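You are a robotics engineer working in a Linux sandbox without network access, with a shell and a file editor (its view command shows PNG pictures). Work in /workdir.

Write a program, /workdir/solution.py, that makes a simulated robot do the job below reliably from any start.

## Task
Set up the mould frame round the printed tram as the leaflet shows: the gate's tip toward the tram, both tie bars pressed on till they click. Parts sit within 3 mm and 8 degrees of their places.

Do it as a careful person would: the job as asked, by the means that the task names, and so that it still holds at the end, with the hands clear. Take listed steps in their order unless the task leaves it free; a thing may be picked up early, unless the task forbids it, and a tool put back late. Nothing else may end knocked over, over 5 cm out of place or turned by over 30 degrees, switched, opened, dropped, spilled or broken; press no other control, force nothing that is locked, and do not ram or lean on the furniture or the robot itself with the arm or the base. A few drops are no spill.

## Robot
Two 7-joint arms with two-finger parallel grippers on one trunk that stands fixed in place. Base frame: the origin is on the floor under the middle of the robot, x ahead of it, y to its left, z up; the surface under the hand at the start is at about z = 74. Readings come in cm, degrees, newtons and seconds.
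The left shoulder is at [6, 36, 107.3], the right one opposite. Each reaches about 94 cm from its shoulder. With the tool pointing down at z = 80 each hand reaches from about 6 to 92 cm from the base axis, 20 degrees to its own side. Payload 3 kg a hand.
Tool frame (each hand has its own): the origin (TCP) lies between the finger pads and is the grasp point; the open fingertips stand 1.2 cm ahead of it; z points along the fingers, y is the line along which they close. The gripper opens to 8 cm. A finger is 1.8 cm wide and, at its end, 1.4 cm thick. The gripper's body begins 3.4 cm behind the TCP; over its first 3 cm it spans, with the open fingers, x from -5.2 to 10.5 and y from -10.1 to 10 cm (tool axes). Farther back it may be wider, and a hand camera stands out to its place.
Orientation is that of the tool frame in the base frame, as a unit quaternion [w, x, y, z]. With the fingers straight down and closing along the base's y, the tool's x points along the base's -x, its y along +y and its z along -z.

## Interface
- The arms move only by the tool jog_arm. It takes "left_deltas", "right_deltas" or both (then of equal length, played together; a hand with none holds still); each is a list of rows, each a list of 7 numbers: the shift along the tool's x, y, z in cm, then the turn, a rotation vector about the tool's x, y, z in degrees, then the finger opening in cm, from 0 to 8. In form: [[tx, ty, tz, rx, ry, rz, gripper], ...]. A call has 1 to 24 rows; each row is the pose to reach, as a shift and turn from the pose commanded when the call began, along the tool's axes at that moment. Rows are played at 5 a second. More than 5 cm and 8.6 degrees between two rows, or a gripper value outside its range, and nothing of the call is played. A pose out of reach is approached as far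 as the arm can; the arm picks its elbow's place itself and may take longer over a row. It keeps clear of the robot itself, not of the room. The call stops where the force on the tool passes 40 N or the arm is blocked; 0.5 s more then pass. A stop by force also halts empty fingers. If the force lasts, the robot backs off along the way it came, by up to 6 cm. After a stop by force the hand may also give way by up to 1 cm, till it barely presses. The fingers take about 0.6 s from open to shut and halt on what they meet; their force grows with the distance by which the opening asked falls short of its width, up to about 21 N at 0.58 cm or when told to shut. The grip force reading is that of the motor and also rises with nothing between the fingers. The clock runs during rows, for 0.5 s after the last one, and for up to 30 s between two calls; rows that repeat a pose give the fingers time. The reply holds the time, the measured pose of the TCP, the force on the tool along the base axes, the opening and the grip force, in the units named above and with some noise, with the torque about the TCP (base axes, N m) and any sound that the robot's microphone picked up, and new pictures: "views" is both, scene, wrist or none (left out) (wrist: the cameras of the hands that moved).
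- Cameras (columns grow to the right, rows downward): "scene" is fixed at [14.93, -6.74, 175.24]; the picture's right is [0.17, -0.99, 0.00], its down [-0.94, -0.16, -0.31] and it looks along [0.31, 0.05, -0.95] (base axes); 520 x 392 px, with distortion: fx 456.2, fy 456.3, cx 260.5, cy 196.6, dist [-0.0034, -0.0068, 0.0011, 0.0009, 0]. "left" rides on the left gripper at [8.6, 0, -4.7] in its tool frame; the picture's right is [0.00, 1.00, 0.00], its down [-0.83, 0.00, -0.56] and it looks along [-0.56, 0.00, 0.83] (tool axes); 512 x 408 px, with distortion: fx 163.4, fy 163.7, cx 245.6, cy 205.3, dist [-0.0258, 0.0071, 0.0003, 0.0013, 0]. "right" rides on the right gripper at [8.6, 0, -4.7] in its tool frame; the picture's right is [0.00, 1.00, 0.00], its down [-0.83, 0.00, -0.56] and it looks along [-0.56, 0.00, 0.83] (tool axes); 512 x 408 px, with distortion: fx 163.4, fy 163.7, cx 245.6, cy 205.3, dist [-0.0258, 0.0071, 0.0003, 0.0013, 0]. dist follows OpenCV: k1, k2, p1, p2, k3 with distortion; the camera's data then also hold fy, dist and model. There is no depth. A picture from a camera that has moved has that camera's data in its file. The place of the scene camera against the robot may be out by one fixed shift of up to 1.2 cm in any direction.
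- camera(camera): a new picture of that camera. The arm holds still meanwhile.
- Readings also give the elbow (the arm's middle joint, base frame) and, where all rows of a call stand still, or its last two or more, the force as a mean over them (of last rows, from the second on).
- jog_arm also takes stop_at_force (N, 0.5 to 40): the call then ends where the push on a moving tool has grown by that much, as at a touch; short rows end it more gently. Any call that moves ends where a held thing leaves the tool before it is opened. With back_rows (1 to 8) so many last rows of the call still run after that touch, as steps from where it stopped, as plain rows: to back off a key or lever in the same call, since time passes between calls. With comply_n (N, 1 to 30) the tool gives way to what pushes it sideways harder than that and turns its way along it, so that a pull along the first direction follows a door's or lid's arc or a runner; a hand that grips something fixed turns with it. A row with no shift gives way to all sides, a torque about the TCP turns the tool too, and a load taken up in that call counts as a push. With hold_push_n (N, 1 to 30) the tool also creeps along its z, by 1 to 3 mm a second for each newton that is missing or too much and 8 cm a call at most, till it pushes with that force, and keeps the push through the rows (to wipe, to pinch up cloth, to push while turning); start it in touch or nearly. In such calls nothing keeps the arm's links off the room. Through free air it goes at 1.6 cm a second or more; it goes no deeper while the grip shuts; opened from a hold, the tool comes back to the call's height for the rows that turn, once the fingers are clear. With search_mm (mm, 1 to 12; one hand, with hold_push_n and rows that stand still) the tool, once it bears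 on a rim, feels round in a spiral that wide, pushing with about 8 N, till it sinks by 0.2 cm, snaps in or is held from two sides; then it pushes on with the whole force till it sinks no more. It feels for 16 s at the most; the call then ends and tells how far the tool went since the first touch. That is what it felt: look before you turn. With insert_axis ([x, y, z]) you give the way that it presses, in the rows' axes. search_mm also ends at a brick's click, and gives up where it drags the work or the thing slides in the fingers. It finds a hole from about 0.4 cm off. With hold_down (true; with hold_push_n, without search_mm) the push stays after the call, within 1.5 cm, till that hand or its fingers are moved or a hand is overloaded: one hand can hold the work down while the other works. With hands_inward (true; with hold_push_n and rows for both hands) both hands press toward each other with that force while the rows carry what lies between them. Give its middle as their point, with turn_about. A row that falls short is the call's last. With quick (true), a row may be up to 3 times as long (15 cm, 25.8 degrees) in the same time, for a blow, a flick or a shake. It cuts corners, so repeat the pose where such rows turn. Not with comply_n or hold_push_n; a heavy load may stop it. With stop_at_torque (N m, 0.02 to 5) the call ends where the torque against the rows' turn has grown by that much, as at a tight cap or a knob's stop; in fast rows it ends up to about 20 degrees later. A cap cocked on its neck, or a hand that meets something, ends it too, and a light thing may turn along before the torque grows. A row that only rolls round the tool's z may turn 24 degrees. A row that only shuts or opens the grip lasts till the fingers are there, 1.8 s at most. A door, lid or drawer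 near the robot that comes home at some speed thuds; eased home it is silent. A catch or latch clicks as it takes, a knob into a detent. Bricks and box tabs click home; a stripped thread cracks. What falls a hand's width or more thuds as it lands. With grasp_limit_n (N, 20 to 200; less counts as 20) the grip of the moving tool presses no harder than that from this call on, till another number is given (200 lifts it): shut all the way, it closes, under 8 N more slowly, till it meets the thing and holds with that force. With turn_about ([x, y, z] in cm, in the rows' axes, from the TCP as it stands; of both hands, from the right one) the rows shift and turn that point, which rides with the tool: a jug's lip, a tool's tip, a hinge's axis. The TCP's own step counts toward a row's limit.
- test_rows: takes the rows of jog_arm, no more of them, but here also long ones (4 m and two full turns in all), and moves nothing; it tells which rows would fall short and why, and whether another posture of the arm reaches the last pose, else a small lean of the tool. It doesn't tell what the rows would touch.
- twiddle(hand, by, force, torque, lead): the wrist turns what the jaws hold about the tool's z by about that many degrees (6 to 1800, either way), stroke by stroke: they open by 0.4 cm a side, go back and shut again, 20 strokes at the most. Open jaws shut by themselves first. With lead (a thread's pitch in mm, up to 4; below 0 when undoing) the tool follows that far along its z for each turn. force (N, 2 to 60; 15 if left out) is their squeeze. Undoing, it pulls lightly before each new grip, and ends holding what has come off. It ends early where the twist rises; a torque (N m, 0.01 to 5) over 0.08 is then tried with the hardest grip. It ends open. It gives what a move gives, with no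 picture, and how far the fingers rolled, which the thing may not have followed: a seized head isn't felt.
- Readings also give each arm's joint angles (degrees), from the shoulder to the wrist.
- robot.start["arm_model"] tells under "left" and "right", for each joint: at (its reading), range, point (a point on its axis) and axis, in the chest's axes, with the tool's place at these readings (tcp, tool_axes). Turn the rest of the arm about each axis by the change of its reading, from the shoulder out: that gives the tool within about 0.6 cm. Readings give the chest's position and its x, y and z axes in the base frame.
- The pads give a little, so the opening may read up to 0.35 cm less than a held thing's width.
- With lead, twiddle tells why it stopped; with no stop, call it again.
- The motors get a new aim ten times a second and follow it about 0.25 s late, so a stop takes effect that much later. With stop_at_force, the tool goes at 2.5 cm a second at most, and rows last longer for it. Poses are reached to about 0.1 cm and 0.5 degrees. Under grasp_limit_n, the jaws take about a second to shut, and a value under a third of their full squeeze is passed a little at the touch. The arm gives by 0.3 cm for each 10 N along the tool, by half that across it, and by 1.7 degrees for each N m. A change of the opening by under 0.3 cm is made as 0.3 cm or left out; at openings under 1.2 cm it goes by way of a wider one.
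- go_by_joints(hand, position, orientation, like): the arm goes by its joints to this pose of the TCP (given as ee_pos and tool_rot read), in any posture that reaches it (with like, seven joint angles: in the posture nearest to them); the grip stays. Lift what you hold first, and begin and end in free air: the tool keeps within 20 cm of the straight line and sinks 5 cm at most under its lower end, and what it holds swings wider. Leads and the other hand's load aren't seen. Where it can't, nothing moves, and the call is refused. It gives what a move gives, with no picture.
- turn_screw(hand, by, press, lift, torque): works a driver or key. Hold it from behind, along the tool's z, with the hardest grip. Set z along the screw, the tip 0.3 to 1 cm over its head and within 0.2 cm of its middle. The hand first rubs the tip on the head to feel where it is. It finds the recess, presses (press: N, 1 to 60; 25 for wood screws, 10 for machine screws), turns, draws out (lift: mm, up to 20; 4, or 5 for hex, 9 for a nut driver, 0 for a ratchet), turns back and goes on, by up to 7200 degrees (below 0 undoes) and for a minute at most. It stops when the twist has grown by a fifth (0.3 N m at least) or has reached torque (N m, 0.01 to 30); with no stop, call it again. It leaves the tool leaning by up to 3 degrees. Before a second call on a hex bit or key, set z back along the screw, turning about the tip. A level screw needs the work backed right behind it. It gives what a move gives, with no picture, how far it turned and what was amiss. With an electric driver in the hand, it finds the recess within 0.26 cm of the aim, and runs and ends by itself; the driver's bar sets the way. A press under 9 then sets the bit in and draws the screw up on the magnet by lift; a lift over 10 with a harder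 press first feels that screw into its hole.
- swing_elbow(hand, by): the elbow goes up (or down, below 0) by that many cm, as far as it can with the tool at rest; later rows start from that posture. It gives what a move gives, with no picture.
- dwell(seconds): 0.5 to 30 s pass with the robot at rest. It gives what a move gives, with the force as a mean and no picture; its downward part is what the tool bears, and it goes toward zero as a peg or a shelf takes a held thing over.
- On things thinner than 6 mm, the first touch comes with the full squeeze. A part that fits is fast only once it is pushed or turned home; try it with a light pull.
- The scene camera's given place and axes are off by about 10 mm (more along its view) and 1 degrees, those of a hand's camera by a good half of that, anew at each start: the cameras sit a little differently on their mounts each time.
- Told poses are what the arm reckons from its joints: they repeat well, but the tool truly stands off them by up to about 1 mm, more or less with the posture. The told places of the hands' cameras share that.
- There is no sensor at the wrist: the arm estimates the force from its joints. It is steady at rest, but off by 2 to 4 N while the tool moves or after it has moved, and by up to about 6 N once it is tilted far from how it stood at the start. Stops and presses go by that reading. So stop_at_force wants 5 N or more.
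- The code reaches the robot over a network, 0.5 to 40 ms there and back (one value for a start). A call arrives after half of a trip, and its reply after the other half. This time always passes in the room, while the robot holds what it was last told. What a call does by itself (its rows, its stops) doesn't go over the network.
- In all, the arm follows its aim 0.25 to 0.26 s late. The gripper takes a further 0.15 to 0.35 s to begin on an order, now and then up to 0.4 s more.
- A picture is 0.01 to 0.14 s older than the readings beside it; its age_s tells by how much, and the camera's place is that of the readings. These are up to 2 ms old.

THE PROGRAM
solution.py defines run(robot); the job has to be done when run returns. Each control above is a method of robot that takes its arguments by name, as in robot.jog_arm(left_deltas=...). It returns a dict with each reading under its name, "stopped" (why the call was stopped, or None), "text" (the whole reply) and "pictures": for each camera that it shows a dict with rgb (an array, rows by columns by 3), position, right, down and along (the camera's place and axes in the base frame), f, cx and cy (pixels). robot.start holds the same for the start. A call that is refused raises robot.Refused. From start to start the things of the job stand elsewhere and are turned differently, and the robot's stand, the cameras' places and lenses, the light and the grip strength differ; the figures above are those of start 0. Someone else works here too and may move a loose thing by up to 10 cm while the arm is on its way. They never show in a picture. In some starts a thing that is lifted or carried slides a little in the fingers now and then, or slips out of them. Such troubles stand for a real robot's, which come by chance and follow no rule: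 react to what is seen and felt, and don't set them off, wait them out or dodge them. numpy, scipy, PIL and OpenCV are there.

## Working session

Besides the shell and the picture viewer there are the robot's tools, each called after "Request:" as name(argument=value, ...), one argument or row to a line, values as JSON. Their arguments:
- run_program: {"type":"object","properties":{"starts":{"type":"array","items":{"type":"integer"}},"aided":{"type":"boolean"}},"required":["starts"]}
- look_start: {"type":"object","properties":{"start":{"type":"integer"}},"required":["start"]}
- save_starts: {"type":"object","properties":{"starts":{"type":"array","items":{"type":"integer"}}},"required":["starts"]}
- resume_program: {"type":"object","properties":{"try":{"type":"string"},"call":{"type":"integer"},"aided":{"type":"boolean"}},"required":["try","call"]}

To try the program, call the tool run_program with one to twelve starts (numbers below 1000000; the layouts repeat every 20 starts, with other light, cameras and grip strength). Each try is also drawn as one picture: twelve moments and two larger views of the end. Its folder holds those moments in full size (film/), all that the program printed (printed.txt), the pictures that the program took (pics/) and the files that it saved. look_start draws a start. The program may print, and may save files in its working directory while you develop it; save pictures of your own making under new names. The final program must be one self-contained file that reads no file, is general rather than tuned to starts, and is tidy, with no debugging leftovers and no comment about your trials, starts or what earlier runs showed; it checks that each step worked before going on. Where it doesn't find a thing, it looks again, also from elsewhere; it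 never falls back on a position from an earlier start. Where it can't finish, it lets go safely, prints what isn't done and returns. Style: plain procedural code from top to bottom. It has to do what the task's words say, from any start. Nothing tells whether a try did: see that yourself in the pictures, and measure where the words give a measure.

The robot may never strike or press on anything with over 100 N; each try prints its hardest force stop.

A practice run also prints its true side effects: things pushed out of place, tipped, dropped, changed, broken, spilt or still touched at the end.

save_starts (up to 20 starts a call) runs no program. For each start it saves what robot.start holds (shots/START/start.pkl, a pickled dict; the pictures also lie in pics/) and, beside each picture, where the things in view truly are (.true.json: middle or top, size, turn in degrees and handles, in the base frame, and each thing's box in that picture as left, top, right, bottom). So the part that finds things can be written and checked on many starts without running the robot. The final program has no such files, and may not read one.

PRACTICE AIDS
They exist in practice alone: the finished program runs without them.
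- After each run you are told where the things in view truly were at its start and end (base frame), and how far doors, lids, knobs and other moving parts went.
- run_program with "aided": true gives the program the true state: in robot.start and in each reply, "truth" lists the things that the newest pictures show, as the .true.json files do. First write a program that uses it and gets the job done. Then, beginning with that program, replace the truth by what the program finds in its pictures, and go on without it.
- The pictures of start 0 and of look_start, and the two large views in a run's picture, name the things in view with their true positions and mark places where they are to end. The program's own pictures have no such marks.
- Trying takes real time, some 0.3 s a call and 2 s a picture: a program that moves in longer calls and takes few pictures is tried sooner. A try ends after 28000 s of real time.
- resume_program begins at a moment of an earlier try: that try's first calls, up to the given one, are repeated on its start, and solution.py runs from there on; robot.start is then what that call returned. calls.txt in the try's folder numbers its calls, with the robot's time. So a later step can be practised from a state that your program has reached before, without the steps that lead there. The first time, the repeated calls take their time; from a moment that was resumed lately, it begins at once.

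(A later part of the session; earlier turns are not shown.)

Request:
run_program(
  starts=[221,228,236,239,230,233],
  aided=true,
)

```text
start 221: the program ran to its end; ended at 1457 s after 876 calls; force stops 0; side effects: none; picture: runs/038_start221/film.png
truly, at the start (base frame, cm): parting bed middle [39.7, 8.8, 75.1], turned 15.0 degrees; printed tram middle [58.5, -16.5, 75.1], turned -91.0 degrees; pouring gate middle [39.1, -14.6, 74.9], turned -40.0 degrees; locating cone middle [69.2, -2.8, 74.8], turned -120.0 degrees; locating cone middle [54.3, -18.5, 74.8], turned -7.0 degrees; locating cone middle [42.0, -3.9, 74.8], turned 21.0 degrees; long mould wall middle [61.4, 26.9, 77.3], turned -123.0 degrees; long mould wall middle [57.6, 29.3, 77.3], turned -123.0 degrees; short mould wall middle [53.7, 31.8, 77.3], turned -123.0 degrees; short mould wall middle [49.8, 34.3, 77.3], turned -123.0 degrees; tie bar middle [40.2, 20.6, 74.6], turned 126.0 degrees; tie bar middle [58.9, -7.0, 74.6], turned 166.0 degrees; green lead middle [43.5, 54.0, 74.3]; green plug middle [55.2, 50.7, 74.7], turned -90.0 degrees; slotted block middle [55.6, 30.6, 74.9], turned -123.0 degrees; green plug middle [55.2, 57.3, 74.7], turned -90.0 degrees
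truly, at the end (base frame, cm): parting bed middle [52.8, 10.0, 76.3], turned -90.0 degrees; printed tram middle [52.7, 10.6, 77.4], turned -90.0 degrees; pouring gate middle [52.8, 6.0, 77.2], turned -90.0 degrees; locating cone middle [54.6, 7.2, 77.6], turned -162.0 degrees; locating cone middle [54.6, 14.7, 77.6], turned -6.0 degrees; locating cone middle [50.9, 14.7, 77.6], turned 25.0 degrees; long mould wall middle [49.7, 10.0, 77.7], turned -90.0 degrees; long mould wall middle [56.0, 10.0, 77.7], turned -90.0 degrees; short mould wall middle [52.8, 17.3, 77.7], turned 0.0 degrees; short mould wall middle [52.8, 2.8, 77.7], turned 0.0 degrees; tie bar middle [52.8, 17.3, 81.1], turned -90.0 degrees; tie bar middle [52.8, 2.8, 81.1], turned 90.0 degrees; green lead middle [43.5, 54.0, 74.3]; yellow lead middle [43.5, 69.0, 74.3]; green plug middle [55.2, 57.3, 74.7], turned -90.0 degrees; filter chassis middle [51.8, -47.0, 75.0], turned -90.0 degrees
long wall: it slipped out of the fingers
long wall: it slipped out of the fingers
short wall: it slipped out of the fingers
short wall: it slipped out of the fingers
short wall: it slipped out of the fingers
The mould frame is set up.

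start 228: the program ran to its end; ended at 1818 s after 1068 calls; force stops 0; side effects: none; picture: runs/038_start228/film.png
truly, at the start (base frame, cm): parting bed middle [58.0, -17.6, 75.1], turned 89.0 degrees; printed tram middle [41.2, -16.7, 75.1], turned 74.0 degrees; pouring gate middle [29.5, -6.2, 74.9], turned -87.0 degrees; locating cone middle [41.3, 2.8, 74.8], turned -39.0 degrees; locating cone middle [28.7, -0.7, 74.8], turned -62.0 degrees; locating cone middle [29.9, -15.8, 74.8], turned -132.0 degrees; long mould wall middle [60.8, 26.6, 77.3], turned -68.0 degrees; long mould wall middle [56.5, 25.0, 77.3], turned -69.0 degrees; short mould wall middle [52.3, 23.3, 77.3], turned -69.0 degrees; short mould wall middle [48.0, 21.6, 77.3], turned -69.0 degrees; tie bar middle [33.8, 0.8, 74.6], turned 169.0 degrees; tie bar middle [34.6, 33.5, 74.6], turned -43.0 degrees; slotted block middle [54.4, 24.1, 74.9], turned -69.0 degrees; green plug middle [50.2, 40.7, 74.7], turned -90.0 degrees; mould leaflet middle [80.9, -4.2, 87.3], turned -87.0 degrees; green plug middle [50.2, 47.3, 74.7], turned -90.0 degrees
truly, at the end (base frame, cm): parting bed middle [47.8, 0.0, 76.3], turned -90.0 degrees; printed tram middle [47.8, 0.7, 77.4], turned 90.0 degrees; pouring gate middle [47.8, -4.0, 77.2], turned -90.0 degrees; locating cone middle [49.7, -2.7, 77.6], turned -122.0 degrees; locating cone middle [49.6, 4.7, 77.6], turned -177.0 degrees; long mould wall middle [50.9, 0.0, 77.7], turned -90.0 degrees; long mould wall middle [44.7, 0.0, 77.7], turned -90.0 degrees; short mould wall middle [47.8, -7.2, 77.7], turned 0.0 degrees; short mould wall middle [47.8, 7.3, 77.7], turned -180.0 degrees; tie bar middle [47.8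, -7.2, 81.1], turned 90.0 degrees; tie bar middle [47.8, 7.2, 81.1], turned 90.0 degrees; yellow lead middle [38.6, 59.0, 74.3]; filter chassis middle [46.8, -57.0, 75.0], turned -90.0 degrees; green lead middle [38.6, 44.0, 74.3]; filter fan middle [39.8, -42.0, 75.0], turned -78.0 degrees; green plug middle [50.2, 40.7, 74.7], turned -90.0 degrees
long wall: it slipped out of the fingers
long wall: it does not sit in its place
long wall: it slipped out of the fingers
long wall: the hand met something on its way down
short wall: it slipped out of the fingers
short wall: it does not sit in its place
short wall: it slipped out of the fingers
The mould frame is set up.

start 236: the program ran to its end; ended at 1638 s after 994 calls; force stops 0; side effects: none; picture: runs/038_start236/film.png
truly, at the start (base frame, cm): parting bed middle [61.2, -18.7, 75.1], turned 112.0 degrees; printed tram middle [47.6, -11.1, 75.1], turned 0.0 degrees; pouring gate middle [61.9, 0.2, 74.9], turned 159.0 degrees; locating cone middle [45.9, -22.5, 74.8], turned 124.0 degrees; locating cone middle [66.4, 8.1, 74.8], turned 60.0 degrees; locating cone middle [38.5, -17.8, 74.8], turned 74.0 degrees; long mould wall middle [48.5, 30.2, 77.3], turned -72.0 degrees; long mould wall middle [44.1, 28.8, 77.3], turned -72.0 degrees; short mould wall middle [39.7, 27.3, 77.3], turned -72.0 degrees; short mould wall middle [35.3, 25.9, 77.3], turned -72.0 degrees; tie bar middle [62.5, 24.5, 74.6], turned -148.0 degrees; tie bar middle [43.7, 0.0, 74.6], turned 129.0 degrees; slotted block middle [41.9, 28.1, 74.9], turned -72.0 degrees; green plug middle [55.2, 45.7, 74.7], turned -90.0 degrees; dust filter middle [51.8, -30.5, 75.0], turned 90.0 degrees; filter housing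 middle [61.8, -36.5, 76.0], turned -95.0 degrees
truly, at the end (base frame, cm): parting bed middle [52.8, 5.1, 76.3], turned -90.0 degrees; printed tram middle [52.8, 5.7, 77.4], turned -90.0 degrees; pouring gate middle [52.8, 1.1, 77.2], turned -90.0 degrees; locating cone middle [54.6, 9.8, 77.6], turned 146.0 degrees; locating cone middle [54.8, 2.3, 77.6], turned -1.0 degrees; locating cone middle [51.1, 9.7, 77.6], turned 89.0 degrees; long mould wall middle [55.9, 5.1, 77.7], turned -90.0 degrees; long mould wall middle [49.7, 5.1, 77.7], turned -90.0 degrees; short mould wall middle [52.8, -2.2, 77.7], turned -180.0 degrees; short mould wall middle [52.8, 12.3, 77.7], turned -180.0 degrees; tie bar middle [52.8, -2.2, 81.1], turned -90.0 degrees; tie bar middle [52.8, 12.3, 81.1], turned -90.0 degrees; filter chassis middle [51.8, -52.0, 75.0], turned -90.0 degrees; filter fan middle [44.8, -37.0, 75.0], turned -78.0 degrees
cone: the fingers did not shut on it
long wall: it slipped out of the fingers
long wall: the fingers did not shut on it
long wall: the fingers did not shut on it
long wall: it slipped out of the fingers
short wall: it slipped out of the fingers
short wall: it is not where it was seen
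short wall: it slipped out of the fingers
short wall: it slipped out of the fingers
short wall: it slipped out of the fingers
The mould frame is set up.

start 239: the program ran to its end; ended at 1121 s after 682 calls; force stops 0; side effects: none; picture: runs/038_start239/film.png
truly, at the start (base frame, cm): parting bed middle [65.3, -10.5, 75.1], turned 97.0 degrees; printed tram middle [64.0, 4.4, 75.1], turned 57.0 degrees; pouring gate middle [35.8, -8.7, 74.9], turned -54.0 degrees; locating cone middle [40.5, -5.7, 74.8], turned -106.0 degrees; locating cone middle [56.9, -13.1, 74.8], turned -81.0 degrees; locating cone middle [39.5, -1.4, 74.8], turned 36.0 degrees; long mould wall middle [51.8, 25.7, 77.3], turned -126.0 degrees; long mould wall middle [48.1, 28.4, 77.3], turned -126.0 degrees; short mould wall middle [44.4, 31.1, 77.3], turned -126.0 degrees; short mould wall middle [40.7, 33.8, 77.3], turned -126.0 degrees; tie bar middle [63.5, 25.0, 74.6], turned -99.0 degrees; tie bar middle [61.6, 34.0, 74.6], turned 145.0 degrees; slotted block middle [46.2, 29.8, 74.9], turned -126.0 degrees; mould leaflet middle [84.3, 4.2, 87.3], turned -86.0 degrees; dust filter middle [51.8, -30.5, 75.0], turned 90.0 degrees; filter housing middle [61.8, -36.5, 76.0], turned -95.0 degrees
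truly, at the end (base frame, cm): parting bed middle [52.8, 5.1, 76.3], turned -90.0 degrees; printed tram middle [52.8, 5.6, 77.4], turned 90.0 degrees; pouring gate middle [52.8, 1.0, 77.2], turned -90.0 degrees; locating cone middle [54.6, 9.7, 77.6], turned -138.0 degrees; locating cone middle [51.0, 9.8, 77.6], turned -65.0 degrees; locating cone middle [54.7, 2.2, 77.6], turned 82.0 degrees; long mould wall middle [56.0, 5.0, 77.7], turned -90.0 degrees; long mould wall middle [49.6, 5.0, 77.7], turned 90.0 degrees; short mould wall middle [52.8, 12.3, 77.7], turned 0.0 degrees; short mould wall middle [52.8, -2.2, 77.7], turned 0.0 degrees; tie bar middle [52.8, -2.2, 81.1], turned -90.0 degrees; tie bar middle [52.8, 12.3, 81.1], turned 90.0 degrees; yellow lead middle [43.5, 64.0, 74.3]; green lead middle [43.6, 49.0, 74.3]; filter chassis middle [51.8, -52.0, 75.0], turned -90.0 degrees; red lead middle [43.5, 79.0, 74.3]
long wall: it slipped out of the fingers
long wall: it slipped out of the fingers
short wall: it slipped out of the fingers
short wall: it slipped out of the fingers
tie bar: the hand met something on its way down
The mould frame is set up.

start 230: the program ran to its end; ended at 935 s after 595 calls; force stops 1, the hardest at 40 N; side effects: mould wall2 is still touched; picture: runs/038_start230/film.png
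truly, at the start (base frame, cm): parting bed middle [66.5, -13.5, 75.1], turned 78.0 degrees; printed tram middle [36.3, 0.6, 75.1], turned -134.0 degrees; pouring gate middle [40.5, -28.3, 74.9], turned 99.0 degrees; locating cone middle [44.8, -14.5, 74.8], turned 25.0 degrees; locating cone middle [38.9, -33.3, 74.8], turned -77.0 degrees; locating cone middle [39.1, -16.0, 74.8], turned -161.0 degrees; long mould wall middle [51.4, 17.7, 77.3], turned -75.0 degrees; long mould wall middle [47.0, 16.5, 77.3], turned -75.0 degrees; short mould wall middle [42.5, 15.3, 77.3], turned -75.0 degrees; short mould wall middle [38.1, 14.1, 77.3], turned -75.0 degrees; tie bar middle [58.8, 21.7, 74.6], turned -21.0 degrees; tie bar middle [45.7, 2.8, 74.6], turned 2.0 degrees; slotted block middle [44.7, 15.9, 74.9], turned -75.0 degrees; green plug middle [55.2, 35.7, 74.7], turned -90.0 degrees; green lead middle [43.6, 39.0, 74.3]; green plug middle [55.2, 42.3, 74.7], turned -90.0 degrees
truly, at the end (base frame, cm): parting bed middle [52.8, -5.0, 76.3], turned -90.0 degrees; printed tram middle [52.8, -4.4, 77.4], turned -90.0 degrees; pouring gate middle [52.8, -9.1, 77.2], turned -90.0 degrees; locating cone middle [54.7, -7.8, 77.6], turned -59.0 degrees; locating cone middle [51.0, -0.3, 77.6], turned -38.0 degrees; locating cone middle [54.6, -0.3, 77.6], turned -144.0 degrees; long mould wall middle [55.9, -5.0, 77.7], turned -90.0 degrees; long mould wall middle [49.7, -5.0, 77.7], turned -90.0 degrees; short mould wall middle [47.0, -11.2, 84.9], turned 108.0 degrees; short mould wall middle [52.8, -12.2, 77.7], turned -180.0 degrees; tie bar middle [58.8, 21.7, 74.6], turned -21.0 degrees; tie bar middle [45.5, 2.8, 74.6], turned 4.0 degrees; slotted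 block middle [44.8, 15.9, 74.9], turned -75.0 degrees; dust filter middle [51.8, -40.5, 75.0], turned 90.0 degrees; mould leaflet middle [85.6, -2.5, 87.3], turned -83.0 degrees; filter fan middle [44.8, -47.0, 75.0], turned -78.0 degrees
long wall: it slipped out of the fingers
long wall: it slipped out of the fingers
short wall: it slipped out of the fingers
short wall: it slipped out of the fingers
short wall: the arm fell short of its aim
short wall: the arm fell short of its aim
short wall: the arm fell short of its aim
short wall: the arm fell short of its aim
short wall: the arm fell short of its aim
short wall: the arm fell short of its aim
short wall: the arm fell short of its aim
short wall: the arm fell short of its aim
short wall: the arm fell short of its aim
short wall: the arm fell short of its aim
short wall: the arm fell short of its aim
short wall: the arm fell short of its aim
withdrawing: the arm fell short of its aim
withdrawing: the arm fell short of its aim
withdrawing: the arm fell short of its aim
withdrawing: the arm fell short of its aim
withdrawing: the arm fell short of its aim
withdrawing: the arm fell short of its aim
Not done: short wall, tie bar, tie bar

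start 233: the program ran to its end; ended at 1022 s after 627 calls; force stops 0; side effects: none; picture: runs/038_start233/film.png
truly, at the start (base frame, cm): parting bed middle [63.4, -26.3, 75.1], turned 24.0 degrees; printed tram middle [48.6, 0.3, 75.1], turned -170.0 degrees; pouring gate middle [40.1, -13.5, 74.9], turned 104.0 degrees; locating cone middle [66.1, -17.3, 74.8], turned -110.0 degrees; locating cone middle [48.7, -12.1, 74.8], turned -27.0 degrees; locating cone middle [54.1, -13.0, 74.8], turned 125.0 degrees; long mould wall middle [61.5, 25.8, 77.3], turned -81.0 degrees; long mould wall middle [56.9, 25.1, 77.3], turned -81.0 degrees; short mould wall middle [52.4, 24.4, 77.3], turned -81.0 degrees; short mould wall middle [47.8, 23.7, 77.3], turned -81.0 degrees; tie bar middle [68.2, 10.2, 74.6], turned -143.0 degrees; tie bar middle [39.2, 28.0, 74.6], turned -129.0 degrees; slotted block middle [54.6, 24.7, 74.9], turned -81.0 degrees; green plug middle [60.2, 40.7, 74.7], turned -90.0 degrees; green lead middle [48.6, 44.0, 74.3]; green plug middle [60.2, 47.3, 74.7], turned -90.0 degrees
truly, at the end (base frame, cm): parting bed middle [57.8, 0.0, 76.3], turned -90.0 degrees; printed tram middle [57.8, 0.6, 77.4], turned -90.0 degrees; locating cone middle [59.6, 4.7, 77.6], turned -88.0 degrees; long mould wall middle [54.7, 0.0, 77.7], turned -90.0 degrees; long mould wall middle [61.0, 0.0, 77.7], turned -90.0 degrees; short mould wall middle [57.8, -7.2, 77.7], turned 0.0 degrees; short mould wall middle [57.8, 7.2, 77.7], turned 180.0 degrees; tie bar middle [57.8, 7.3, 81.1], turned 90.0 degrees; tie bar middle [57.8, -7.2, 81.1], turned -90.0 degrees; yellow lead middle [48.6, 59.0, 74.3]; green lead middle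 [48.6, 44.0, 74.3]; filter fan middle [49.8, -42.0, 75.0], turned -78.0 degrees; filter chassis middle [56.8, -57.0, 75.0], turned -90.0 degrees
long wall: it slipped out of the fingers
long wall: it slipped out of the fingers
short wall: it slipped out of the fingers
short wall: it slipped out of the fingers
The mould frame is set up.
```

```bash
cd /workdir; ls runs | tail -20; wc -l src/*.py; tail -60 runs/038_start230/log.txt | cut -c1-220
```

```text
036_start139
036_start142
037_start200
037_start201
037_start202
037_start205
037_start206
037_start207
037_start209
037_start212
037_start213
037_start216
037_start217
037_start218
038_start221
038_start228
038_start230
038_start233
038_start236
038_start239
   225 src/a_head.py
   156 src/b_see.py
   163 src/c_find.py
   227 src/c_lying.py
   110 src/d_room.py
   199 src/e_move.py
   185 src/g_survey.py
   370 src/h_plan.py
   228 src/k_pick.py
    85 src/y_run.py
   107 src/z_dev.py
  2055 total
#561 move<travel jog l  (46.34 -9.12 86.03|107.5 t3.4) miss [ 2.33 12.16  2.03] F [ 1.8  1.4 -0.7] w4.99  ['left hand out of reach, approached as far as the arm can: row 1 (row 1: joint 1 at its end (1 is at the shoulder
#562 move<travel jog l  (46.34 -9.12 86.03|107.5 t3.4) miss [ 2.33 12.16  2.03] F [ 1.9  1.5 -0.8] w4.99  ['left hand out of reach, approached as far as the arm can: row 1 (row 1: joint 1 at its end (1 is at the shoulder
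#562 fill<fill PRINT short wall: the arm fell short of its aim
#562 set_down<fill OPEN_SPOT (42.79 -24.27 74.20|120.0 t90.0) 
#563 move<travel jog l  (46.34 -9.12 86.03|107.5 t3.4) miss [ 2.33 12.16  2.03] F [ 1.8  1.5 -0.8] w4.99  ['left hand out of reach, approached as far as the arm can: row 1 (row 1: joint 1 at its end (1 is at the shoulder
#564 move<travel jog l  (46.34 -9.12 86.03|107.5 t3.4) miss [ 2.33 12.16  2.03] F [ 1.8  1.5 -0.7] w4.99  ['left hand out of reach, approached as far as the arm can: row 1 (row 1: joint 1 at its end (1 is at the shoulder
#565 move<travel jog l  (46.34 -9.12 86.03|107.5 t3.4) miss [ 2.33 12.16  2.03] F [ 1.8  1.6 -0.8] w4.99  ['left hand out of reach, approached as far as the arm can: row 1 (row 1: joint 1 at its end (1 is at the shoulder
#565 fill<fill PRINT short wall: the arm fell short of its aim
#565 set_down<fill OPEN_SPOT (42.79 -24.27 74.20|120.0 t90.0) 
#566 move<travel jog l  (46.34 -9.12 86.03|107.5 t3.4) miss [ 2.33 12.16  2.03] F [ 1.8  1.6 -0.8] w4.99  ['left hand out of reach, approached as far as the arm can: row 1 (row 1: joint 1 at its end (1 is at the shoulder
#567 move<travel jog l  (46.34 -9.12 86.03|107.5 t3.4) miss [ 2.33 12.16  2.03] F [ 1.9  1.5 -0.8] w4.99  ['left hand out of reach, approached as far as the arm can: row 1 (row 1: joint 1 at its end (1 is at the shoulder
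#568 move<travel jog l  (46.34 -9.12 86.03|107.5 t3.4) miss [ 2.33 12.16  2.03] F [ 1.8  1.5 -0.7] w4.99  ['left hand out of reach, approached as far as the arm can: row 1 (row 1: joint 1 at its end (1 is at the shoulder
#568 fill<fill PRINT short wall: the arm fell short of its aim
#568 set_down<fill OPEN_SPOT (42.79 -24.27 74.20|120.0 t90.0) 
#569 move<travel jog l  (46.34 -9.12 86.03|107.5 t3.4) miss [ 2.33 12.16  2.03] F [ 1.9  1.5 -0.7] w4.99  ['left hand out of reach, approached as far as the arm can: row 1 (row 1: joint 1 at its end (1 is at the shoulder
#570 move<travel jog l  (46.34 -9.12 86.03|107.5 t3.4) miss [ 2.33 12.16  2.03] F [ 1.9  1.5 -0.8] w4.99  ['left hand out of reach, approached as far as the arm can: row 1 (row 1: joint 1 at its end (1 is at the shoulder
#571 move<travel jog l  (46.34 -9.12 86.03|107.5 t3.4) miss [ 2.33 12.16  2.03] F [ 1.8  1.5 -0.7] w4.99  ['left hand out of reach, approached as far as the arm can: row 1 (row 1: joint 1 at its end (1 is at the shoulder
#571 fill<fill PRINT short wall: the arm fell short of its aim
#571 set_down<fill OPEN_SPOT (42.79 -24.27 74.20|120.0 t90.0) 
#572 move<travel jog l  (46.34 -9.12 86.03|107.5 t3.4) miss [ 2.33 12.16  2.03] F [ 1.9  1.4 -0.8] w4.99  ['left hand out of reach, approached as far as the arm can: row 1 (row 1: joint 1 at its end (1 is at the shoulder
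#573 move<travel jog l  (46.34 -9.12 86.03|107.5 t3.4) miss [ 2.33 12.16  2.03] F [ 1.9  1.5 -0.9] w4.99  ['left hand out of reach, approached as far as the arm can: row 1 (row 1: joint 1 at its end (1 is at the shoulder
#574 move<travel jog l  (46.34 -9.12 86.03|107.5 t3.4) miss [ 2.33 12.16  2.03] F [ 1.9  1.4 -0.7] w4.99  ['left hand out of reach, approached as far as the arm can: row 1 (row 1: joint 1 at its end (1 is at the shoulder
#574 fill<fill PRINT short wall: the arm fell short of its aim
#574 set_down<fill OPEN_SPOT (42.79 -24.27 74.20|120.0 t90.0) 
#575 move<travel jog l  (46.34 -9.12 86.03|107.5 t3.4) miss [ 2.33 12.16  2.03] F [ 1.8  1.5 -0.7] w4.99  ['left hand out of reach, approached as far as the arm can: row 1 (row 1: joint 1 at its end (1 is at the shoulder
#576 move<travel jog l  (46.34 -9.12 86.03|107.5 t3.4) miss [ 2.33 12.16  2.03] F [ 1.8  1.4 -0.6] w4.99  ['left hand out of reach, approached as far as the arm can: row 1 (row 1: joint 1 at its end (1 is at the shoulder
#577 move<travel jog l  (46.34 -9.12 86.03|107.5 t3.4) miss [ 2.33 12.16  2.03] F [ 1.9  1.5 -0.8] w4.99  ['left hand out of reach, approached as far as the arm can: row 1 (row 1: joint 1 at its end (1 is at the shoulder
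#577 fill<fill PRINT short wall: the arm fell short of its aim
#577 fill<run PRINT GAVE UP short wall
#577 set_down<withdraw OPEN_SPOT (42.79 -24.27 74.20|120.0 t90.0) 
#578 move<travel jog l  (46.34 -9.12 86.03|107.5 t3.4) miss [ 2.33 12.16  2.03] F [ 1.8  1.4 -0.7] w4.99  ['left hand out of reach, approached as far as the arm can: row 1 (row 1: joint 1 at its end (1 is at the shoulder
#579 move<travel jog l  (46.34 -9.12 86.03|107.5 t3.4) miss [ 2.33 12.16  2.03] F [ 1.9  1.5 -0.7] w4.99  ['left hand out of reach, approached as far as the arm can: row 1 (row 1: joint 1 at its end (1 is at the shoulder
#580 move<travel jog l  (46.34 -9.12 86.03|107.5 t3.4) miss [ 2.33 12.16  2.03] F [ 1.7  1.5 -0.6] w4.99  ['left hand out of reach, approached as far as the arm can: row 1 (row 1: joint 1 at its end (1 is at the shoulder
#580 withdraw<fill PRINT withdrawing: the arm fell short of its aim
#580 set_down<withdraw OPEN_SPOT (42.79 -24.27 74.20|120.0 t90.0) 
#581 move<travel jog l  (46.34 -9.12 86.03|107.5 t3.4) miss [ 2.33 12.16  2.03] F [ 1.8  1.4 -0.6] w4.99  ['left hand out of reach, approached as far as the arm can: row 1 (row 1: joint 1 at its end (1 is at the shoulder
#582 move<travel jog l  (46.34 -9.12 86.03|107.5 t3.4) miss [ 2.33 12.16  2.03] F [ 1.9  1.3 -0.7] w4.99  ['left hand out of reach, approached as far as the arm can: row 1 (row 1: joint 1 at its end (1 is at the shoulder
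#583 move<travel jog l  (46.34 -9.12 86.03|107.5 t3.4) miss [ 2.33 12.16  2.03] F [ 1.9  1.4 -0.7] w4.99  ['left hand out of reach, approached as far as the arm can: row 1 (row 1: joint 1 at its end (1 is at the shoulder
#583 withdraw<fill PRINT withdrawing: the arm fell short of its aim
#583 set_down<withdraw OPEN_SPOT (42.79 -24.27 74.20|120.0 t90.0) 
#584 move<travel jog l  (46.34 -9.12 86.03|107.5 t3.4) miss [ 2.33 12.16  2.03] F [ 1.8  1.5 -0.6] w4.99  ['left hand out of reach, approached as far as the arm can: row 1 (row 1: joint 1 at its end (1 is at the shoulder
#585 move<travel jog l  (46.34 -9.12 86.03|107.5 t3.4) miss [ 2.33 12.16  2.03] F [ 1.9  1.5 -0.7] w4.99  ['left hand out of reach, approached as far as the arm can: row 1 (row 1: joint 1 at its end (1 is at the shoulder
#586 move<travel jog l  (46.34 -9.12 86.03|107.5 t3.4) miss [ 2.33 12.16  2.03] F [ 1.9  1.5 -0.7] w4.99  ['left hand out of reach, approached as far as the arm can: row 1 (row 1: joint 1 at its end (1 is at the shoulder
#586 withdraw<fill PRINT withdrawing: the arm fell short of its aim
#586 set_down<withdraw OPEN_SPOT (42.79 -24.27 74.20|120.0 t90.0) 
#587 move<travel jog l  (46.34 -9.12 86.03|107.5 t3.4) miss [ 2.33 12.16  2.03] F [ 1.8  1.4 -0.7] w4.99  ['left hand out of reach, approached as far as the arm can: row 1 (row 1: joint 1 at its end (1 is at the shoulder
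#588 move<travel jog l  (46.34 -9.12 86.03|107.5 t3.4) miss [ 2.33 12.16  2.03] F [ 2.   1.5 -0.6] w4.99  ['left hand out of reach, approached as far as the arm can: row 1 (row 1: joint 1 at its end (1 is at the shoulder
#589 move<travel jog l  (46.34 -9.12 86.03|107.5 t3.4) miss [ 2.33 12.16  2.03] F [ 2.   1.4 -0.5] w4.99  ['left hand out of reach, approached as far as the arm can: row 1 (row 1: joint 1 at its end (1 is at the shoulder
#589 withdraw<run PRINT withdrawing: the arm fell short of its aim
#589 set_down<withdraw OPEN_SPOT (42.79 -24.27 74.20|120.0 t90.0) 
#590 move<travel jog l  (46.34 -9.12 86.03|107.5 t3.4) miss [ 2.33 12.16  2.03] F [ 1.8  1.5 -0.7] w4.99  ['left hand out of reach, approached as far as the arm can: row 1 (row 1: joint 1 at its end (1 is at the shoulder
#591 move<travel jog l  (46.34 -9.12 86.03|107.5 t3.4) miss [ 2.33 12.16  2.03] F [ 1.8  1.3 -0.7] w4.99  ['left hand out of reach, approached as far as the arm can: row 1 (row 1: joint 1 at its end (1 is at the shoulder
#592 move<travel jog l  (46.34 -9.12 86.03|107.5 t3.4) miss [ 2.33 12.16  2.03] F [ 1.8  1.5 -0.7] w4.99  ['left hand out of reach, approached as far as the arm can: row 1 (row 1: joint 1 at its end (1 is at the shoulder
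#592 withdraw<run PRINT withdrawing: the arm fell short of its aim
#592 set_down<withdraw OPEN_SPOT (42.79 -24.27 74.20|120.0 t90.0) 
#593 move<travel jog l  (46.34 -9.12 86.03|107.5 t3.4) miss [ 2.33 12.16  2.03] F [ 1.8  1.4 -0.7] w4.99  ['left hand out of reach, approached as far as the arm can: row 1 (row 1: joint 1 at its end (1 is at the shoulder
#594 move<travel jog l  (46.34 -9.12 86.03|107.5 t3.4) miss [ 2.33 12.16  2.03] F [ 1.9  1.4 -0.7] w4.99  ['left hand out of reach, approached as far as the arm can: row 1 (row 1: joint 1 at its end (1 is at the shoulder
#595 move<travel jog l  (46.34 -9.12 86.03|107.5 t3.4) miss [ 2.33 12.16  2.03] F [ 1.8  1.4 -0.7] w4.99  ['left hand out of reach, approached as far as the arm can: row 1 (row 1: joint 1 at its end (1 is at the shoulder
#595 withdraw<run PRINT withdrawing: the arm fell short of its aim
#595 run<run PRINT Not done: short wall, tie bar, tie bar
```

```bash
cd /workdir; cat src/a_head.py src/e_move.py
```

```text
"""Sets up the mould frame round the printed tram, in the leaflet's order.

Lengths are in cm and angles in degrees. A pose is a 4 x 4 matrix in the robot's base frame.
The frame's own axes are u (toward the red arrow), v (across) and z (up from the table).
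"""
import functools
import itertools
from types import SimpleNamespace

import cv2
import numpy as np
from scipy import ndimage
from scipy.spatial import ConvexHull, KDTree, QhullError
from scipy.spatial.transform import Rotation

TABLE = 74.0
SIDE = {"left": 1, "right": -1}
SMALL_PARTS = ("bed", "tram", "gate", "cone", "tie bar")

job = SimpleNamespace()


class Setback(Exception):
    """A step did not work."""


def check(condition, complaint):
    if not condition:
        raise Setback(complaint)


# ---------------------------------------------------------------- poses

def shift(x=0.0, y=0.0, z=0.0):
    pose = np.eye(4)
    pose[:3, 3] = x, y, z
    return pose


def turn(axis, angle):
    pose = np.eye(4)
    pose[:3, :3] = Rotation.from_euler(axis, angle, degrees=True).as_matrix()
    return pose


def from_row(row):
    """The pose of a shift and a rotation vector."""
    pose = shift(*row[:3])
    pose[:3, :3] = Rotation.from_rotvec(np.array(row[3:6], float), degrees=True).as_matrix()
    return pose


def to_row(pose):
    return np.r_[pose[:3, 3], Rotation.from_matrix(pose[:3, :3]).as_rotvec(degrees=True)]


def inverse(pose):
    return np.linalg.inv(pose)


def apply(pose, points):
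    return points @ pose[:3, :3].T + pose[:3, 3]


def unit(vectors):
    return vectors / np.linalg.norm(vectors, axis=-1, keepdims=True)


def gap(a, b):
    """The distance and the angle between two poses."""
    row = to_row(inverse(a) @ b)
    return np.linalg.norm(row[:3]), np.linalg.norm(row[3:])


def apart(a, b):
    """The level distance between two poses."""
    return np.hypot(*(a[:2, 3] - b[:2, 3]))


def bearing(vector):
    return np.degrees(np.arctan2(vector[1], vector[0]))


def upright(pose):
    return shift(*pose[:3, 3]) @ turn("z", bearing(pose[:3, 0]))


DOWN = turn("y", 180)


# ---------------------------------------------------------------- shapes

def rect(x0, x1, y0, y1, z):
    return np.array([[x, y, z] for x in (x0, x1) for y in (y0, y1)], float)


def box(x0, x1, y0, y1, z0, z1):
    return np.vstack([rect(x0, x1, y0, y1, z0), rect(x0, x1, y0, y1, z1)])


def stack(x, y, *levels):
    """A convex solid of rectangles about (x, y), each given as (half length, half width, z)."""
    return np.vstack([rect(x - a, x + a, y - b, y + b, z) for a, b, z in levels])


def lathe(x, y, *levels):
    """A convex solid of circles about (x, y), each given as (radius, z)."""
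    angles = np.radians(np.arange(0, 360, 15))
    return np.array([[x + r * np.cos(a), y + r * np.sin(a), z] for r, z in levels for a in angles])


def face_planes(solid):
    return np.unique(ConvexHull(solid).equations.round(6) + 0.0, axis=0)


def skin_points(solids, spacing):
    """Points spread over the faces of convex solids."""
    points = []
    for solid in solids:
        for triangle in solid[ConvexHull(solid).simplices]:
            n = int(np.linalg.norm(triangle - np.roll(triangle, 1, 0), axis=1).max() / spacing) + 1
            points.append(np.array([(i, j, n - i - j) for i in range(n + 1) for j in range(n + 1 - i)]) @ triangle / n)
    points = np.vstack(points)
    return np.vstack([*solids, points[np.unique((points / spacing).round(), axis=0, return_index=True)[1]]])


def make_shape(solids, spacing):
    """A union of convex solids, with points along its outer edges and over its faces."""
    planes = [face_planes(solid) for solid in solids]
    edges = []
    for solid in solids:
        hull = ConvexHull(solid)
        for face, corners in enumerate(hull.simplices):
            for k, other in enumerate(hull.neighbors[face]):
                normals = hull.equations[[face, other], :3]
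                p, q = solid[np.delete(corners, k)]
                length = np.linalg.norm(q - p)
                if other > face and normals[0] @ normals[1] < 0.999 and length > 0.08:
                    n = max(1, int(length / spacing))
                    edges += [[p + (q - p) * (i + 1) / (n + 1), (q - p) / length, *normals] for i in range(n)]
    edges = np.array(edges)
    point, a, b = edges[:, 0], edges[:, 2], edges[:, 3]
    cosine = (a * b).sum(1, keepdims=True)
    covered = np.zeros(len(edges), bool)
    for probe in (a + unit(cosine * a - b), b + unit(cosine * b - a), a + b):
        for faces in planes:
            covered |= ((point + 0.01 * probe) @ faces[:, :3].T + faces[:, 3]).max(1) < 0
    corners = np.vstack(solids)
    low, high, skin = corners.min(0), corners.max(0), skin_points(solids, 0.4)
    return SimpleNamespace(solids=solids, planes=planes, edges=edges[~covered], skin=skin, corners=corners,
                           low=low, high=high, middle=(low + high) / 2, radius=np.linalg.norm(high - low) / 2)


PLATE, POST, STUD = 1.19, 6.45, 7.17
BED, POCKET, WALL = 1.65, 1.15, 5.1
SHORT_SLOT, LONG_SLOT = 7.235, 3.135
BED_STUDS = [(-4.70, -1.80), (-4.70, 1.80), (2.77, 1.80)]
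TRAM_POCKET, GATE_POCKET = -0.60, 5.01
BLOCK_SLOTS, BLOCK_FLOOR = (-6.9, -2.3, 2.3, 6.9), 0.8


def base_solids():
    lip = POST - 0.15
    post = [np.vstack([box(6.34, 7.02, 2.24, 2.915, PLATE, lip), rect(6.34, 6.87, 2.24, 2.765, POST)]),
            np.vstack([box(6.34, 8.13, 3.353, 4.025, PLATE, lip), rect(6.34, 8.13, 3.5, 4.025, POST)]),
            np.vstack([box(7.455, 8.13, 2.24, 4.025, PLATE, lip), rect(7.605, 8.13, 2.24, 4.025, POST)]),
            box(6.82, 7.61, 2.715, 3.505, PLATE, POST),
            stack(SHORT_SLOT, LONG_SLOT, (0.34, 0.34, POST), (0.34, 0.34, 7.02), (0.225, 0.225, STUD))]
    arrow = np.array([[u, v, z] for u, v in ((8.42, 0), (9.72, 1.21), (9.72, -1.21)) for z in (1.0, PLATE + 0.02)])
    return [box(-9.97, 9.97, -5.17, 5.17, 0, PLATE), box(-12.17, 12.17, -1.17, 1.17, 0, 0.4), arrow,
            stack(-4.5, 0, (0.69, 0.69, PLATE), (0.69, 0.69, 1.82)),
            stack(3.0, 0, (0.43, 0.43, PLATE), (0.43, 0.43, 1.82))] + [
        solid * [i, j, 1] for solid in post for i in (-1, 1) for j in (-1, 1)]


def bed_solids():
    ends = [(-6.945, -3.235), (2.04, 4.07), (5.945, 6.945)]
    return ([box(x0, x1, -2.127, 2.127, 0, BED) for x0, x1 in ends]
            + [box(-6.235, 6.235, 1.036, 2.856, 0, BED) * [1, side, 1] for side in (-1, 1)]
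            + [box(4.0, 6.0, 0.935, 2.127, 0, BED) * [1, side, 1] for side in (-1, 1)]
            + [box(-6.0, 6.0, -2.0, 2.0, 0, POCKET)]
            + [lathe(x, y, (0.35, BED), (0.35, 2.23)) for x, y in BED_STUDS])


def tram_solids():
    body = stack(0, 0, (2.42, 0.9, 0), (2.56, 1.0, 0.22), (2.56, 1.0, 1.87), (2.56, 0.66, 2.11))
    return [body] + [stack(x, 0, (0.32, 0.32, 2.0), (0.32, 0.32, 2.2)) for x in (-1.4, 0, 1.4)]


def gate_solids():
    tip = np.array([[x, side * y, z] for x, y, heights in ((-0.89, 0.64, (0.57, 1.7)), (-2.84, 0.24, (0.93, 1.37)))
                    for z in heights for side in (-1, 1)])
    return [stack(0, 0, (0.8, 0.8, 0), (0.89, 0.89, 0.4), (0.89, 0.89, 1.9)), tip]


SHAPES = {
    "base": make_shape(base_solids(), 0.25),
    "bed": make_shape(bed_solids(), 0.2),
    "cone": make_shape([lathe(0, 0, (0.68, 0), (0.68, 1.11), (0.455, 1.645))], 0.1),
    "tram": make_shape(tram_solids(), 0.15),
    "gate": make_shape(gate_solids(), 0.12),
    "long wall": make_shape([box(-6.78, 6.78, -0.2, 0.2, 0, WALL)], 0.2),
    "short wall": make_shape([box(-2.68, 2.68, -0.2, 0.2, 0, WALL)], 0.15),
    "tie bar": make_shape([box(-4.025, 4.025, -0.9, 0.9, 0, 1.3)], 0.15),
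    "block": make_shape([box(-4.0, 4.0, -8.8, 8.8, 0, 1.8)], 0.25),
}


def finger_solids(opening):
    """The two fingers in the tool frame."""
    y = opening / 2
    pad = box(-0.9, 0.9, y, y + 1.45, -0.7, 1.2)
    shank = np.vstack([rect(-0.9, 0.9, y + 0.6, y + 1.5, -0.7), box(-1.05, 1.05, y + 1.1, y + 2.65, -3.4, -2.4)])
    return [solid * [1, side, 1] for solid in (pad, shank) for side in (-1, 1)]


BODY = [stack(0, 0, (2.1, 10.2, -3.4), (3.3, 10.2, -8)), box(-5.2, 0, -1.7, 1.7, -7, -4.4),
        box(0, 10.5, -1.6, 1.6, -7, -3.4)]
WRIST = [box(-3.3, 3.3, -10.2, 10.2, -12.6, -8), box(-5.2, 10.5, -1.7, 1.7, -10, -7),
         box(-4.4, 4.4, -9, 9, -19, -12.6), lathe(0, 0, (5.6, -12.6), (6.5, -26))]
FINGER_SKIN = skin_points(finger_solids(0.02), 0.2)
BODY_SKIN = np.vstack([skin_points(BODY, 0.45), skin_points(WRIST, 1.2)])
SHAPES["hand"] = make_shape(finger_solids(6.6) + BODY + WRIST, 5)


# ---------------------------------------------------------------- moving

UPPER_ARM, FOREARM, WRIST_OFFSET, HAND = 32.66, 39.28, 8.8, 20.7
GIVE = 0.03  # cm for each newton
NATURAL_POSTURE = [0, 0, 0, 135, 0, 45, 0]


def other_hand(hand):
    return "left" if hand == "right" else "right"


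def reading(hand, name):
    return np.array(job.reply[f"{hand}_{name}"], float)


def tool_pose(hand):
    pose = shift(*reading(hand, "ee_pos"))
    pose[:3, :3] = Rotation.from_quat(np.roll(reading(hand, "tool_rot"), -1)).as_matrix()
    return pose


def take_view(hand):
    picture = job.robot.camera(camera=hand)["pictures"][hand]
    view = make_view(hand, picture, tool_pose(hand), float(reading(hand, "grip_width")))
    view.area = open_area(view)
    return view


def shoulder(hand):
    return np.array(job.robot.start["chest position"]) + job.robot.start["arm_model"][hand]["point"][1]


def heading(hand, pose):
    """The tool's turn about the vertical, and how far that is from the middle of the wrist's range."""
    middle = bearing(pose[:3, 3] - shoulder(hand)) - 45 * SIDE[hand]
    level = (pose @ DOWN)[:2, :2]
    roll = (bearing([level.trace(), level[1, 0] - level[0, 1]]) - middle + 180) % 360 - 180
    return middle + roll, roll


def arm_shape(hand, pose):
    """For a pose of the tool: the distance from shoulder to wrist, and the wrist's bend with the elbow up."""
    axis = pose[:3, 2]
    arm = pose[:3, 3] - HAND * axis - shoulder(hand)
    along = arm @ axis
    across = np.linalg.norm(arm - along * axis) - WRIST_OFFSET
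    span = np.hypot(along, across)
    cosine = (span ** 2 + FOREARM ** 2 - UPPER_ARM ** 2) / (2 * span * FOREARM)
    return span, np.degrees(np.arctan2(across, along) - np.arccos(max(min(cosine, 1), -1))) - 12


def posture_cost(hand, tool):
    """How awkward it is for an arm to bring the tool straight down to a pose."""
    roll, over = abs(heading(hand, tool)[1]), -SIDE[hand] * tool[1, 3]
    span, bend = arm_shape(hand, tool)
    spare, fold = UPPER_ARM + FOREARM - span, min(span, arm_shape(hand, shift(z=9) @ tool)[0])
    outward = tool[:2, 2] @ unit(tool[:2, 3] - shoulder(hand)[:2])  # leaning so brings the wrist down to the table
    roll += 0.6 * max(bearing([-tool[2, 2], np.hypot(*tool[:2, 2])]) - 40, 0)
    if roll > 162 or spare < 0.8 or over > 38 or fold < 19.5 or bend < -20 or outward > 0.75:
        return np.inf
    excess = np.maximum([roll - 130, 5 - spare, over + 5, over - 20, 22.5 - fold, -3 - bend], 0)
    return 0.002 * roll + excess @ [0.03, 0.15, 0.01, 0.1, 1.0, 0.1]


def path(hand, start, goal, stride=4.0):
    """Poses on a straight line, turning the way round that the wrist can."""
    yaws = [heading(hand, pose)[0] for pose in (start, goal)]
    if gap(start, goal)[1] < 20:
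        yaws[1] = yaws[0] + (yaws[1] - yaws[0] + 180) % 360 - 180
    leans = [to_row(turn("z", -yaw) @ pose @ DOWN)[3:] for yaw, pose in zip(yaws, (start, goal))]
    angle = abs(yaws[1] - yaws[0]) + np.linalg.norm(leans[1] - leans[0])
    count = int(max(gap(start, goal)[0] / stride, angle / 8)) + 1
    ends = [np.r_[pose[:3, 3], yaw, lean] for pose, yaw, lean in zip((start, goal), yaws, leans)]
    return [shift(*step[:3]) @ turn("z", step[3]) @ from_row([0, 0, 0, *step[4:]]) @ DOWN
            for step in np.linspace(*ends, count + 1)[1:]]


def jog(hand, poses, **options):
    """Plays poses as rows. Returns why the arm stopped short, or None."""
    for first in range(0, len(poses), 20):
        batch = poses[first:first + 20]
        rows = [[*map(float, to_row(inverse(job.aim[hand]) @ pose)), float(job.opening[hand])] for pose in batch]
        job.reply = job.robot.jog_arm(**{f"{hand}_deltas": rows}, **options)
        job.aim[hand] = tool_pose(hand) if job.reply["stopped"] else batch[-1]
        job.clicked |= "snap" in job.reply["text"].partition("heard:")[2]
        if job.load and (reading(job.load.hand, "grip_width") < 0.15 or "left the tool" in job.reply["text"]):
            job.load, job.focus = None, tool_pose(hand)[:2, 3]
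            raise Setback("it slipped out of the fingers")
        if job.reply["stopped"]:
            return job.reply["stopped"]
    return None


def move(hand, goal, stride=4.0):
    """Moves straight through free air."""
    for _ in range(3):
        stopped = jog(hand, path(hand, job.aim[hand], goal, stride) + [goal])
        check(not stopped, f"the arm was stopped ({stopped})")
        miss = to_row(inverse(goal) @ tool_pose(hand))
        if np.linalg.norm(miss[:3]) < 0.2 and np.linalg.norm(miss[3:]) < 1.0:
            job.aim[hand] = goal @ from_row(0.2 * miss)
            return
        job.aim[hand] = tool_pose(hand)
    check(np.linalg.norm(miss[:3]) < 1 and np.linalg.norm(miss[3:]) < 4, "the arm fell short of its aim")


def creep(hand, goal, force=8, stride=0.5):
    """Moves slowly toward a pose till the tool gets there or meets something. Returns how far short it is."""
    for _ in range(3):
        stopped = jog(hand, path(hand, job.aim[hand], goal, stride) + [goal], stop_at_force=force)
        short = gap(goal, tool_pose(hand))[0]
        if stopped or short < 0.3:
            break
        job.aim[hand] = tool_pose(hand)
    return short


def lower(hand, goal):
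    """Creeps down to a pose that should be free."""
    check(creep(hand, goal) < 0.25, "the hand met something on its way down")


def bear_down(hand, force, poses, **options):
    """Pushes with a force all through some poses, then takes the strain off the arm again."""
    stopped = jog(hand, poses, hold_push_n=force, **options)
    here = tool_pose(hand)
    if not stopped:
        job.aim[hand] = shift(z=-GIVE * reading(hand, "wrist_force")[2]) @ here
        jog(hand, [here] * 2)


def set_opening(hand, opening):
    job.opening[hand] = opening
    jog(hand, [job.aim[hand]] * 3)
    return float(reading(hand, "grip_width"))


def above(x, y, height):
    """The tool pointing down at a height over the table."""
    return shift(x, y, TABLE + height) @ DOWN


def raised(tool, distance):
    """The tool moved up as steeply as it can be without the fingers moving toward what is between them."""
    return shift(*distance * unit([0, 0, 1] - tool[2, 1] * tool[:3, 1])) @ tool


def parking(hand):
    return above(32, 60 * SIDE[hand], 36)


def within_reach(hand, tool):
    """A pose of the tool, drawn level toward the shoulder if the arm cannot stretch that far."""
    for _ in range(12):
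        if arm_shape(hand, tool)[0] > UPPER_ARM + FOREARM - 0.8:
            tool = shift(*0.7 * unit(shoulder(hand)[:2] - tool[:2, 3])) @ tool
    return tool


def travel(hand, goal, opening, lowest=12, also=()):
    """Goes to a pose over everything that stands in the way: up, across and straight down.
    The other hand, if it is empty, makes way first. The fingers take their new opening on the way across."""
    other, loaded = other_hand(hand), job.load and job.load.hand
    if other != loaded and gap(job.aim[other], parking(other))[0] > 2 and gap(goal, parking(hand))[0] > 2:
        travel(other, parking(other), 8.0, 24)
    room = make_room([*job.things, *also])
    load = [apply(job.load.in_hand, SHAPES[job.load.part.kind].skin)] if hand == loaded else []
    for height in np.arange(lowest, max(lowest + 1, 42 if other == loaded else 32), 2):
        ends = [shift(z=max(TABLE + height - pose[2, 3], 0)) @ pose for pose in (job.aim[hand], goal)]
        ends[0] = within_reach(hand, ends[0])
        if not any(crowding(room, shift(z=-1.5) @ pose, 8, load) for pose in path(hand, *ends, 1.5)):
            break
    if gap(job.aim[hand], ends[0])[0] > 0.1:
        move(hand, ends[0])
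    job.opening[hand] = opening
    move(hand, ends[1])
    if crowding(room, goal, opening) >= SQUEEZE:
        lower(hand, goal)
    elif gap(ends[1], goal)[0] > 0.01:
        move(hand, goal)


def untangle(hand):
    """Brings an arm whose shoulder or wrist has wound itself up back to its natural posture."""
    for ready in (above(46, 28 * SIDE[hand], 36), above(52, 16 * SIDE[hand], 40)):
        if abs(reading(hand, "joint angles")[[0, 2, 4]]).max() < 75:
            return
        try:
            travel(hand, ready, 8.0, 36)
        except Setback:
            check(tool_pose(hand)[2, 3] > TABLE + 24, "the arm cannot get clear")
        try:
            job.reply = job.robot.go_by_joints(hand=hand, position=ready[:3, 3].tolist(), orientation=[0, 0, 1, 0],
                                               like=NATURAL_POSTURE)
        except job.robot.Refused as refusal:
            print(f"{hand} arm: {refusal}")
        job.aim[hand] = tool_pose(hand)
```

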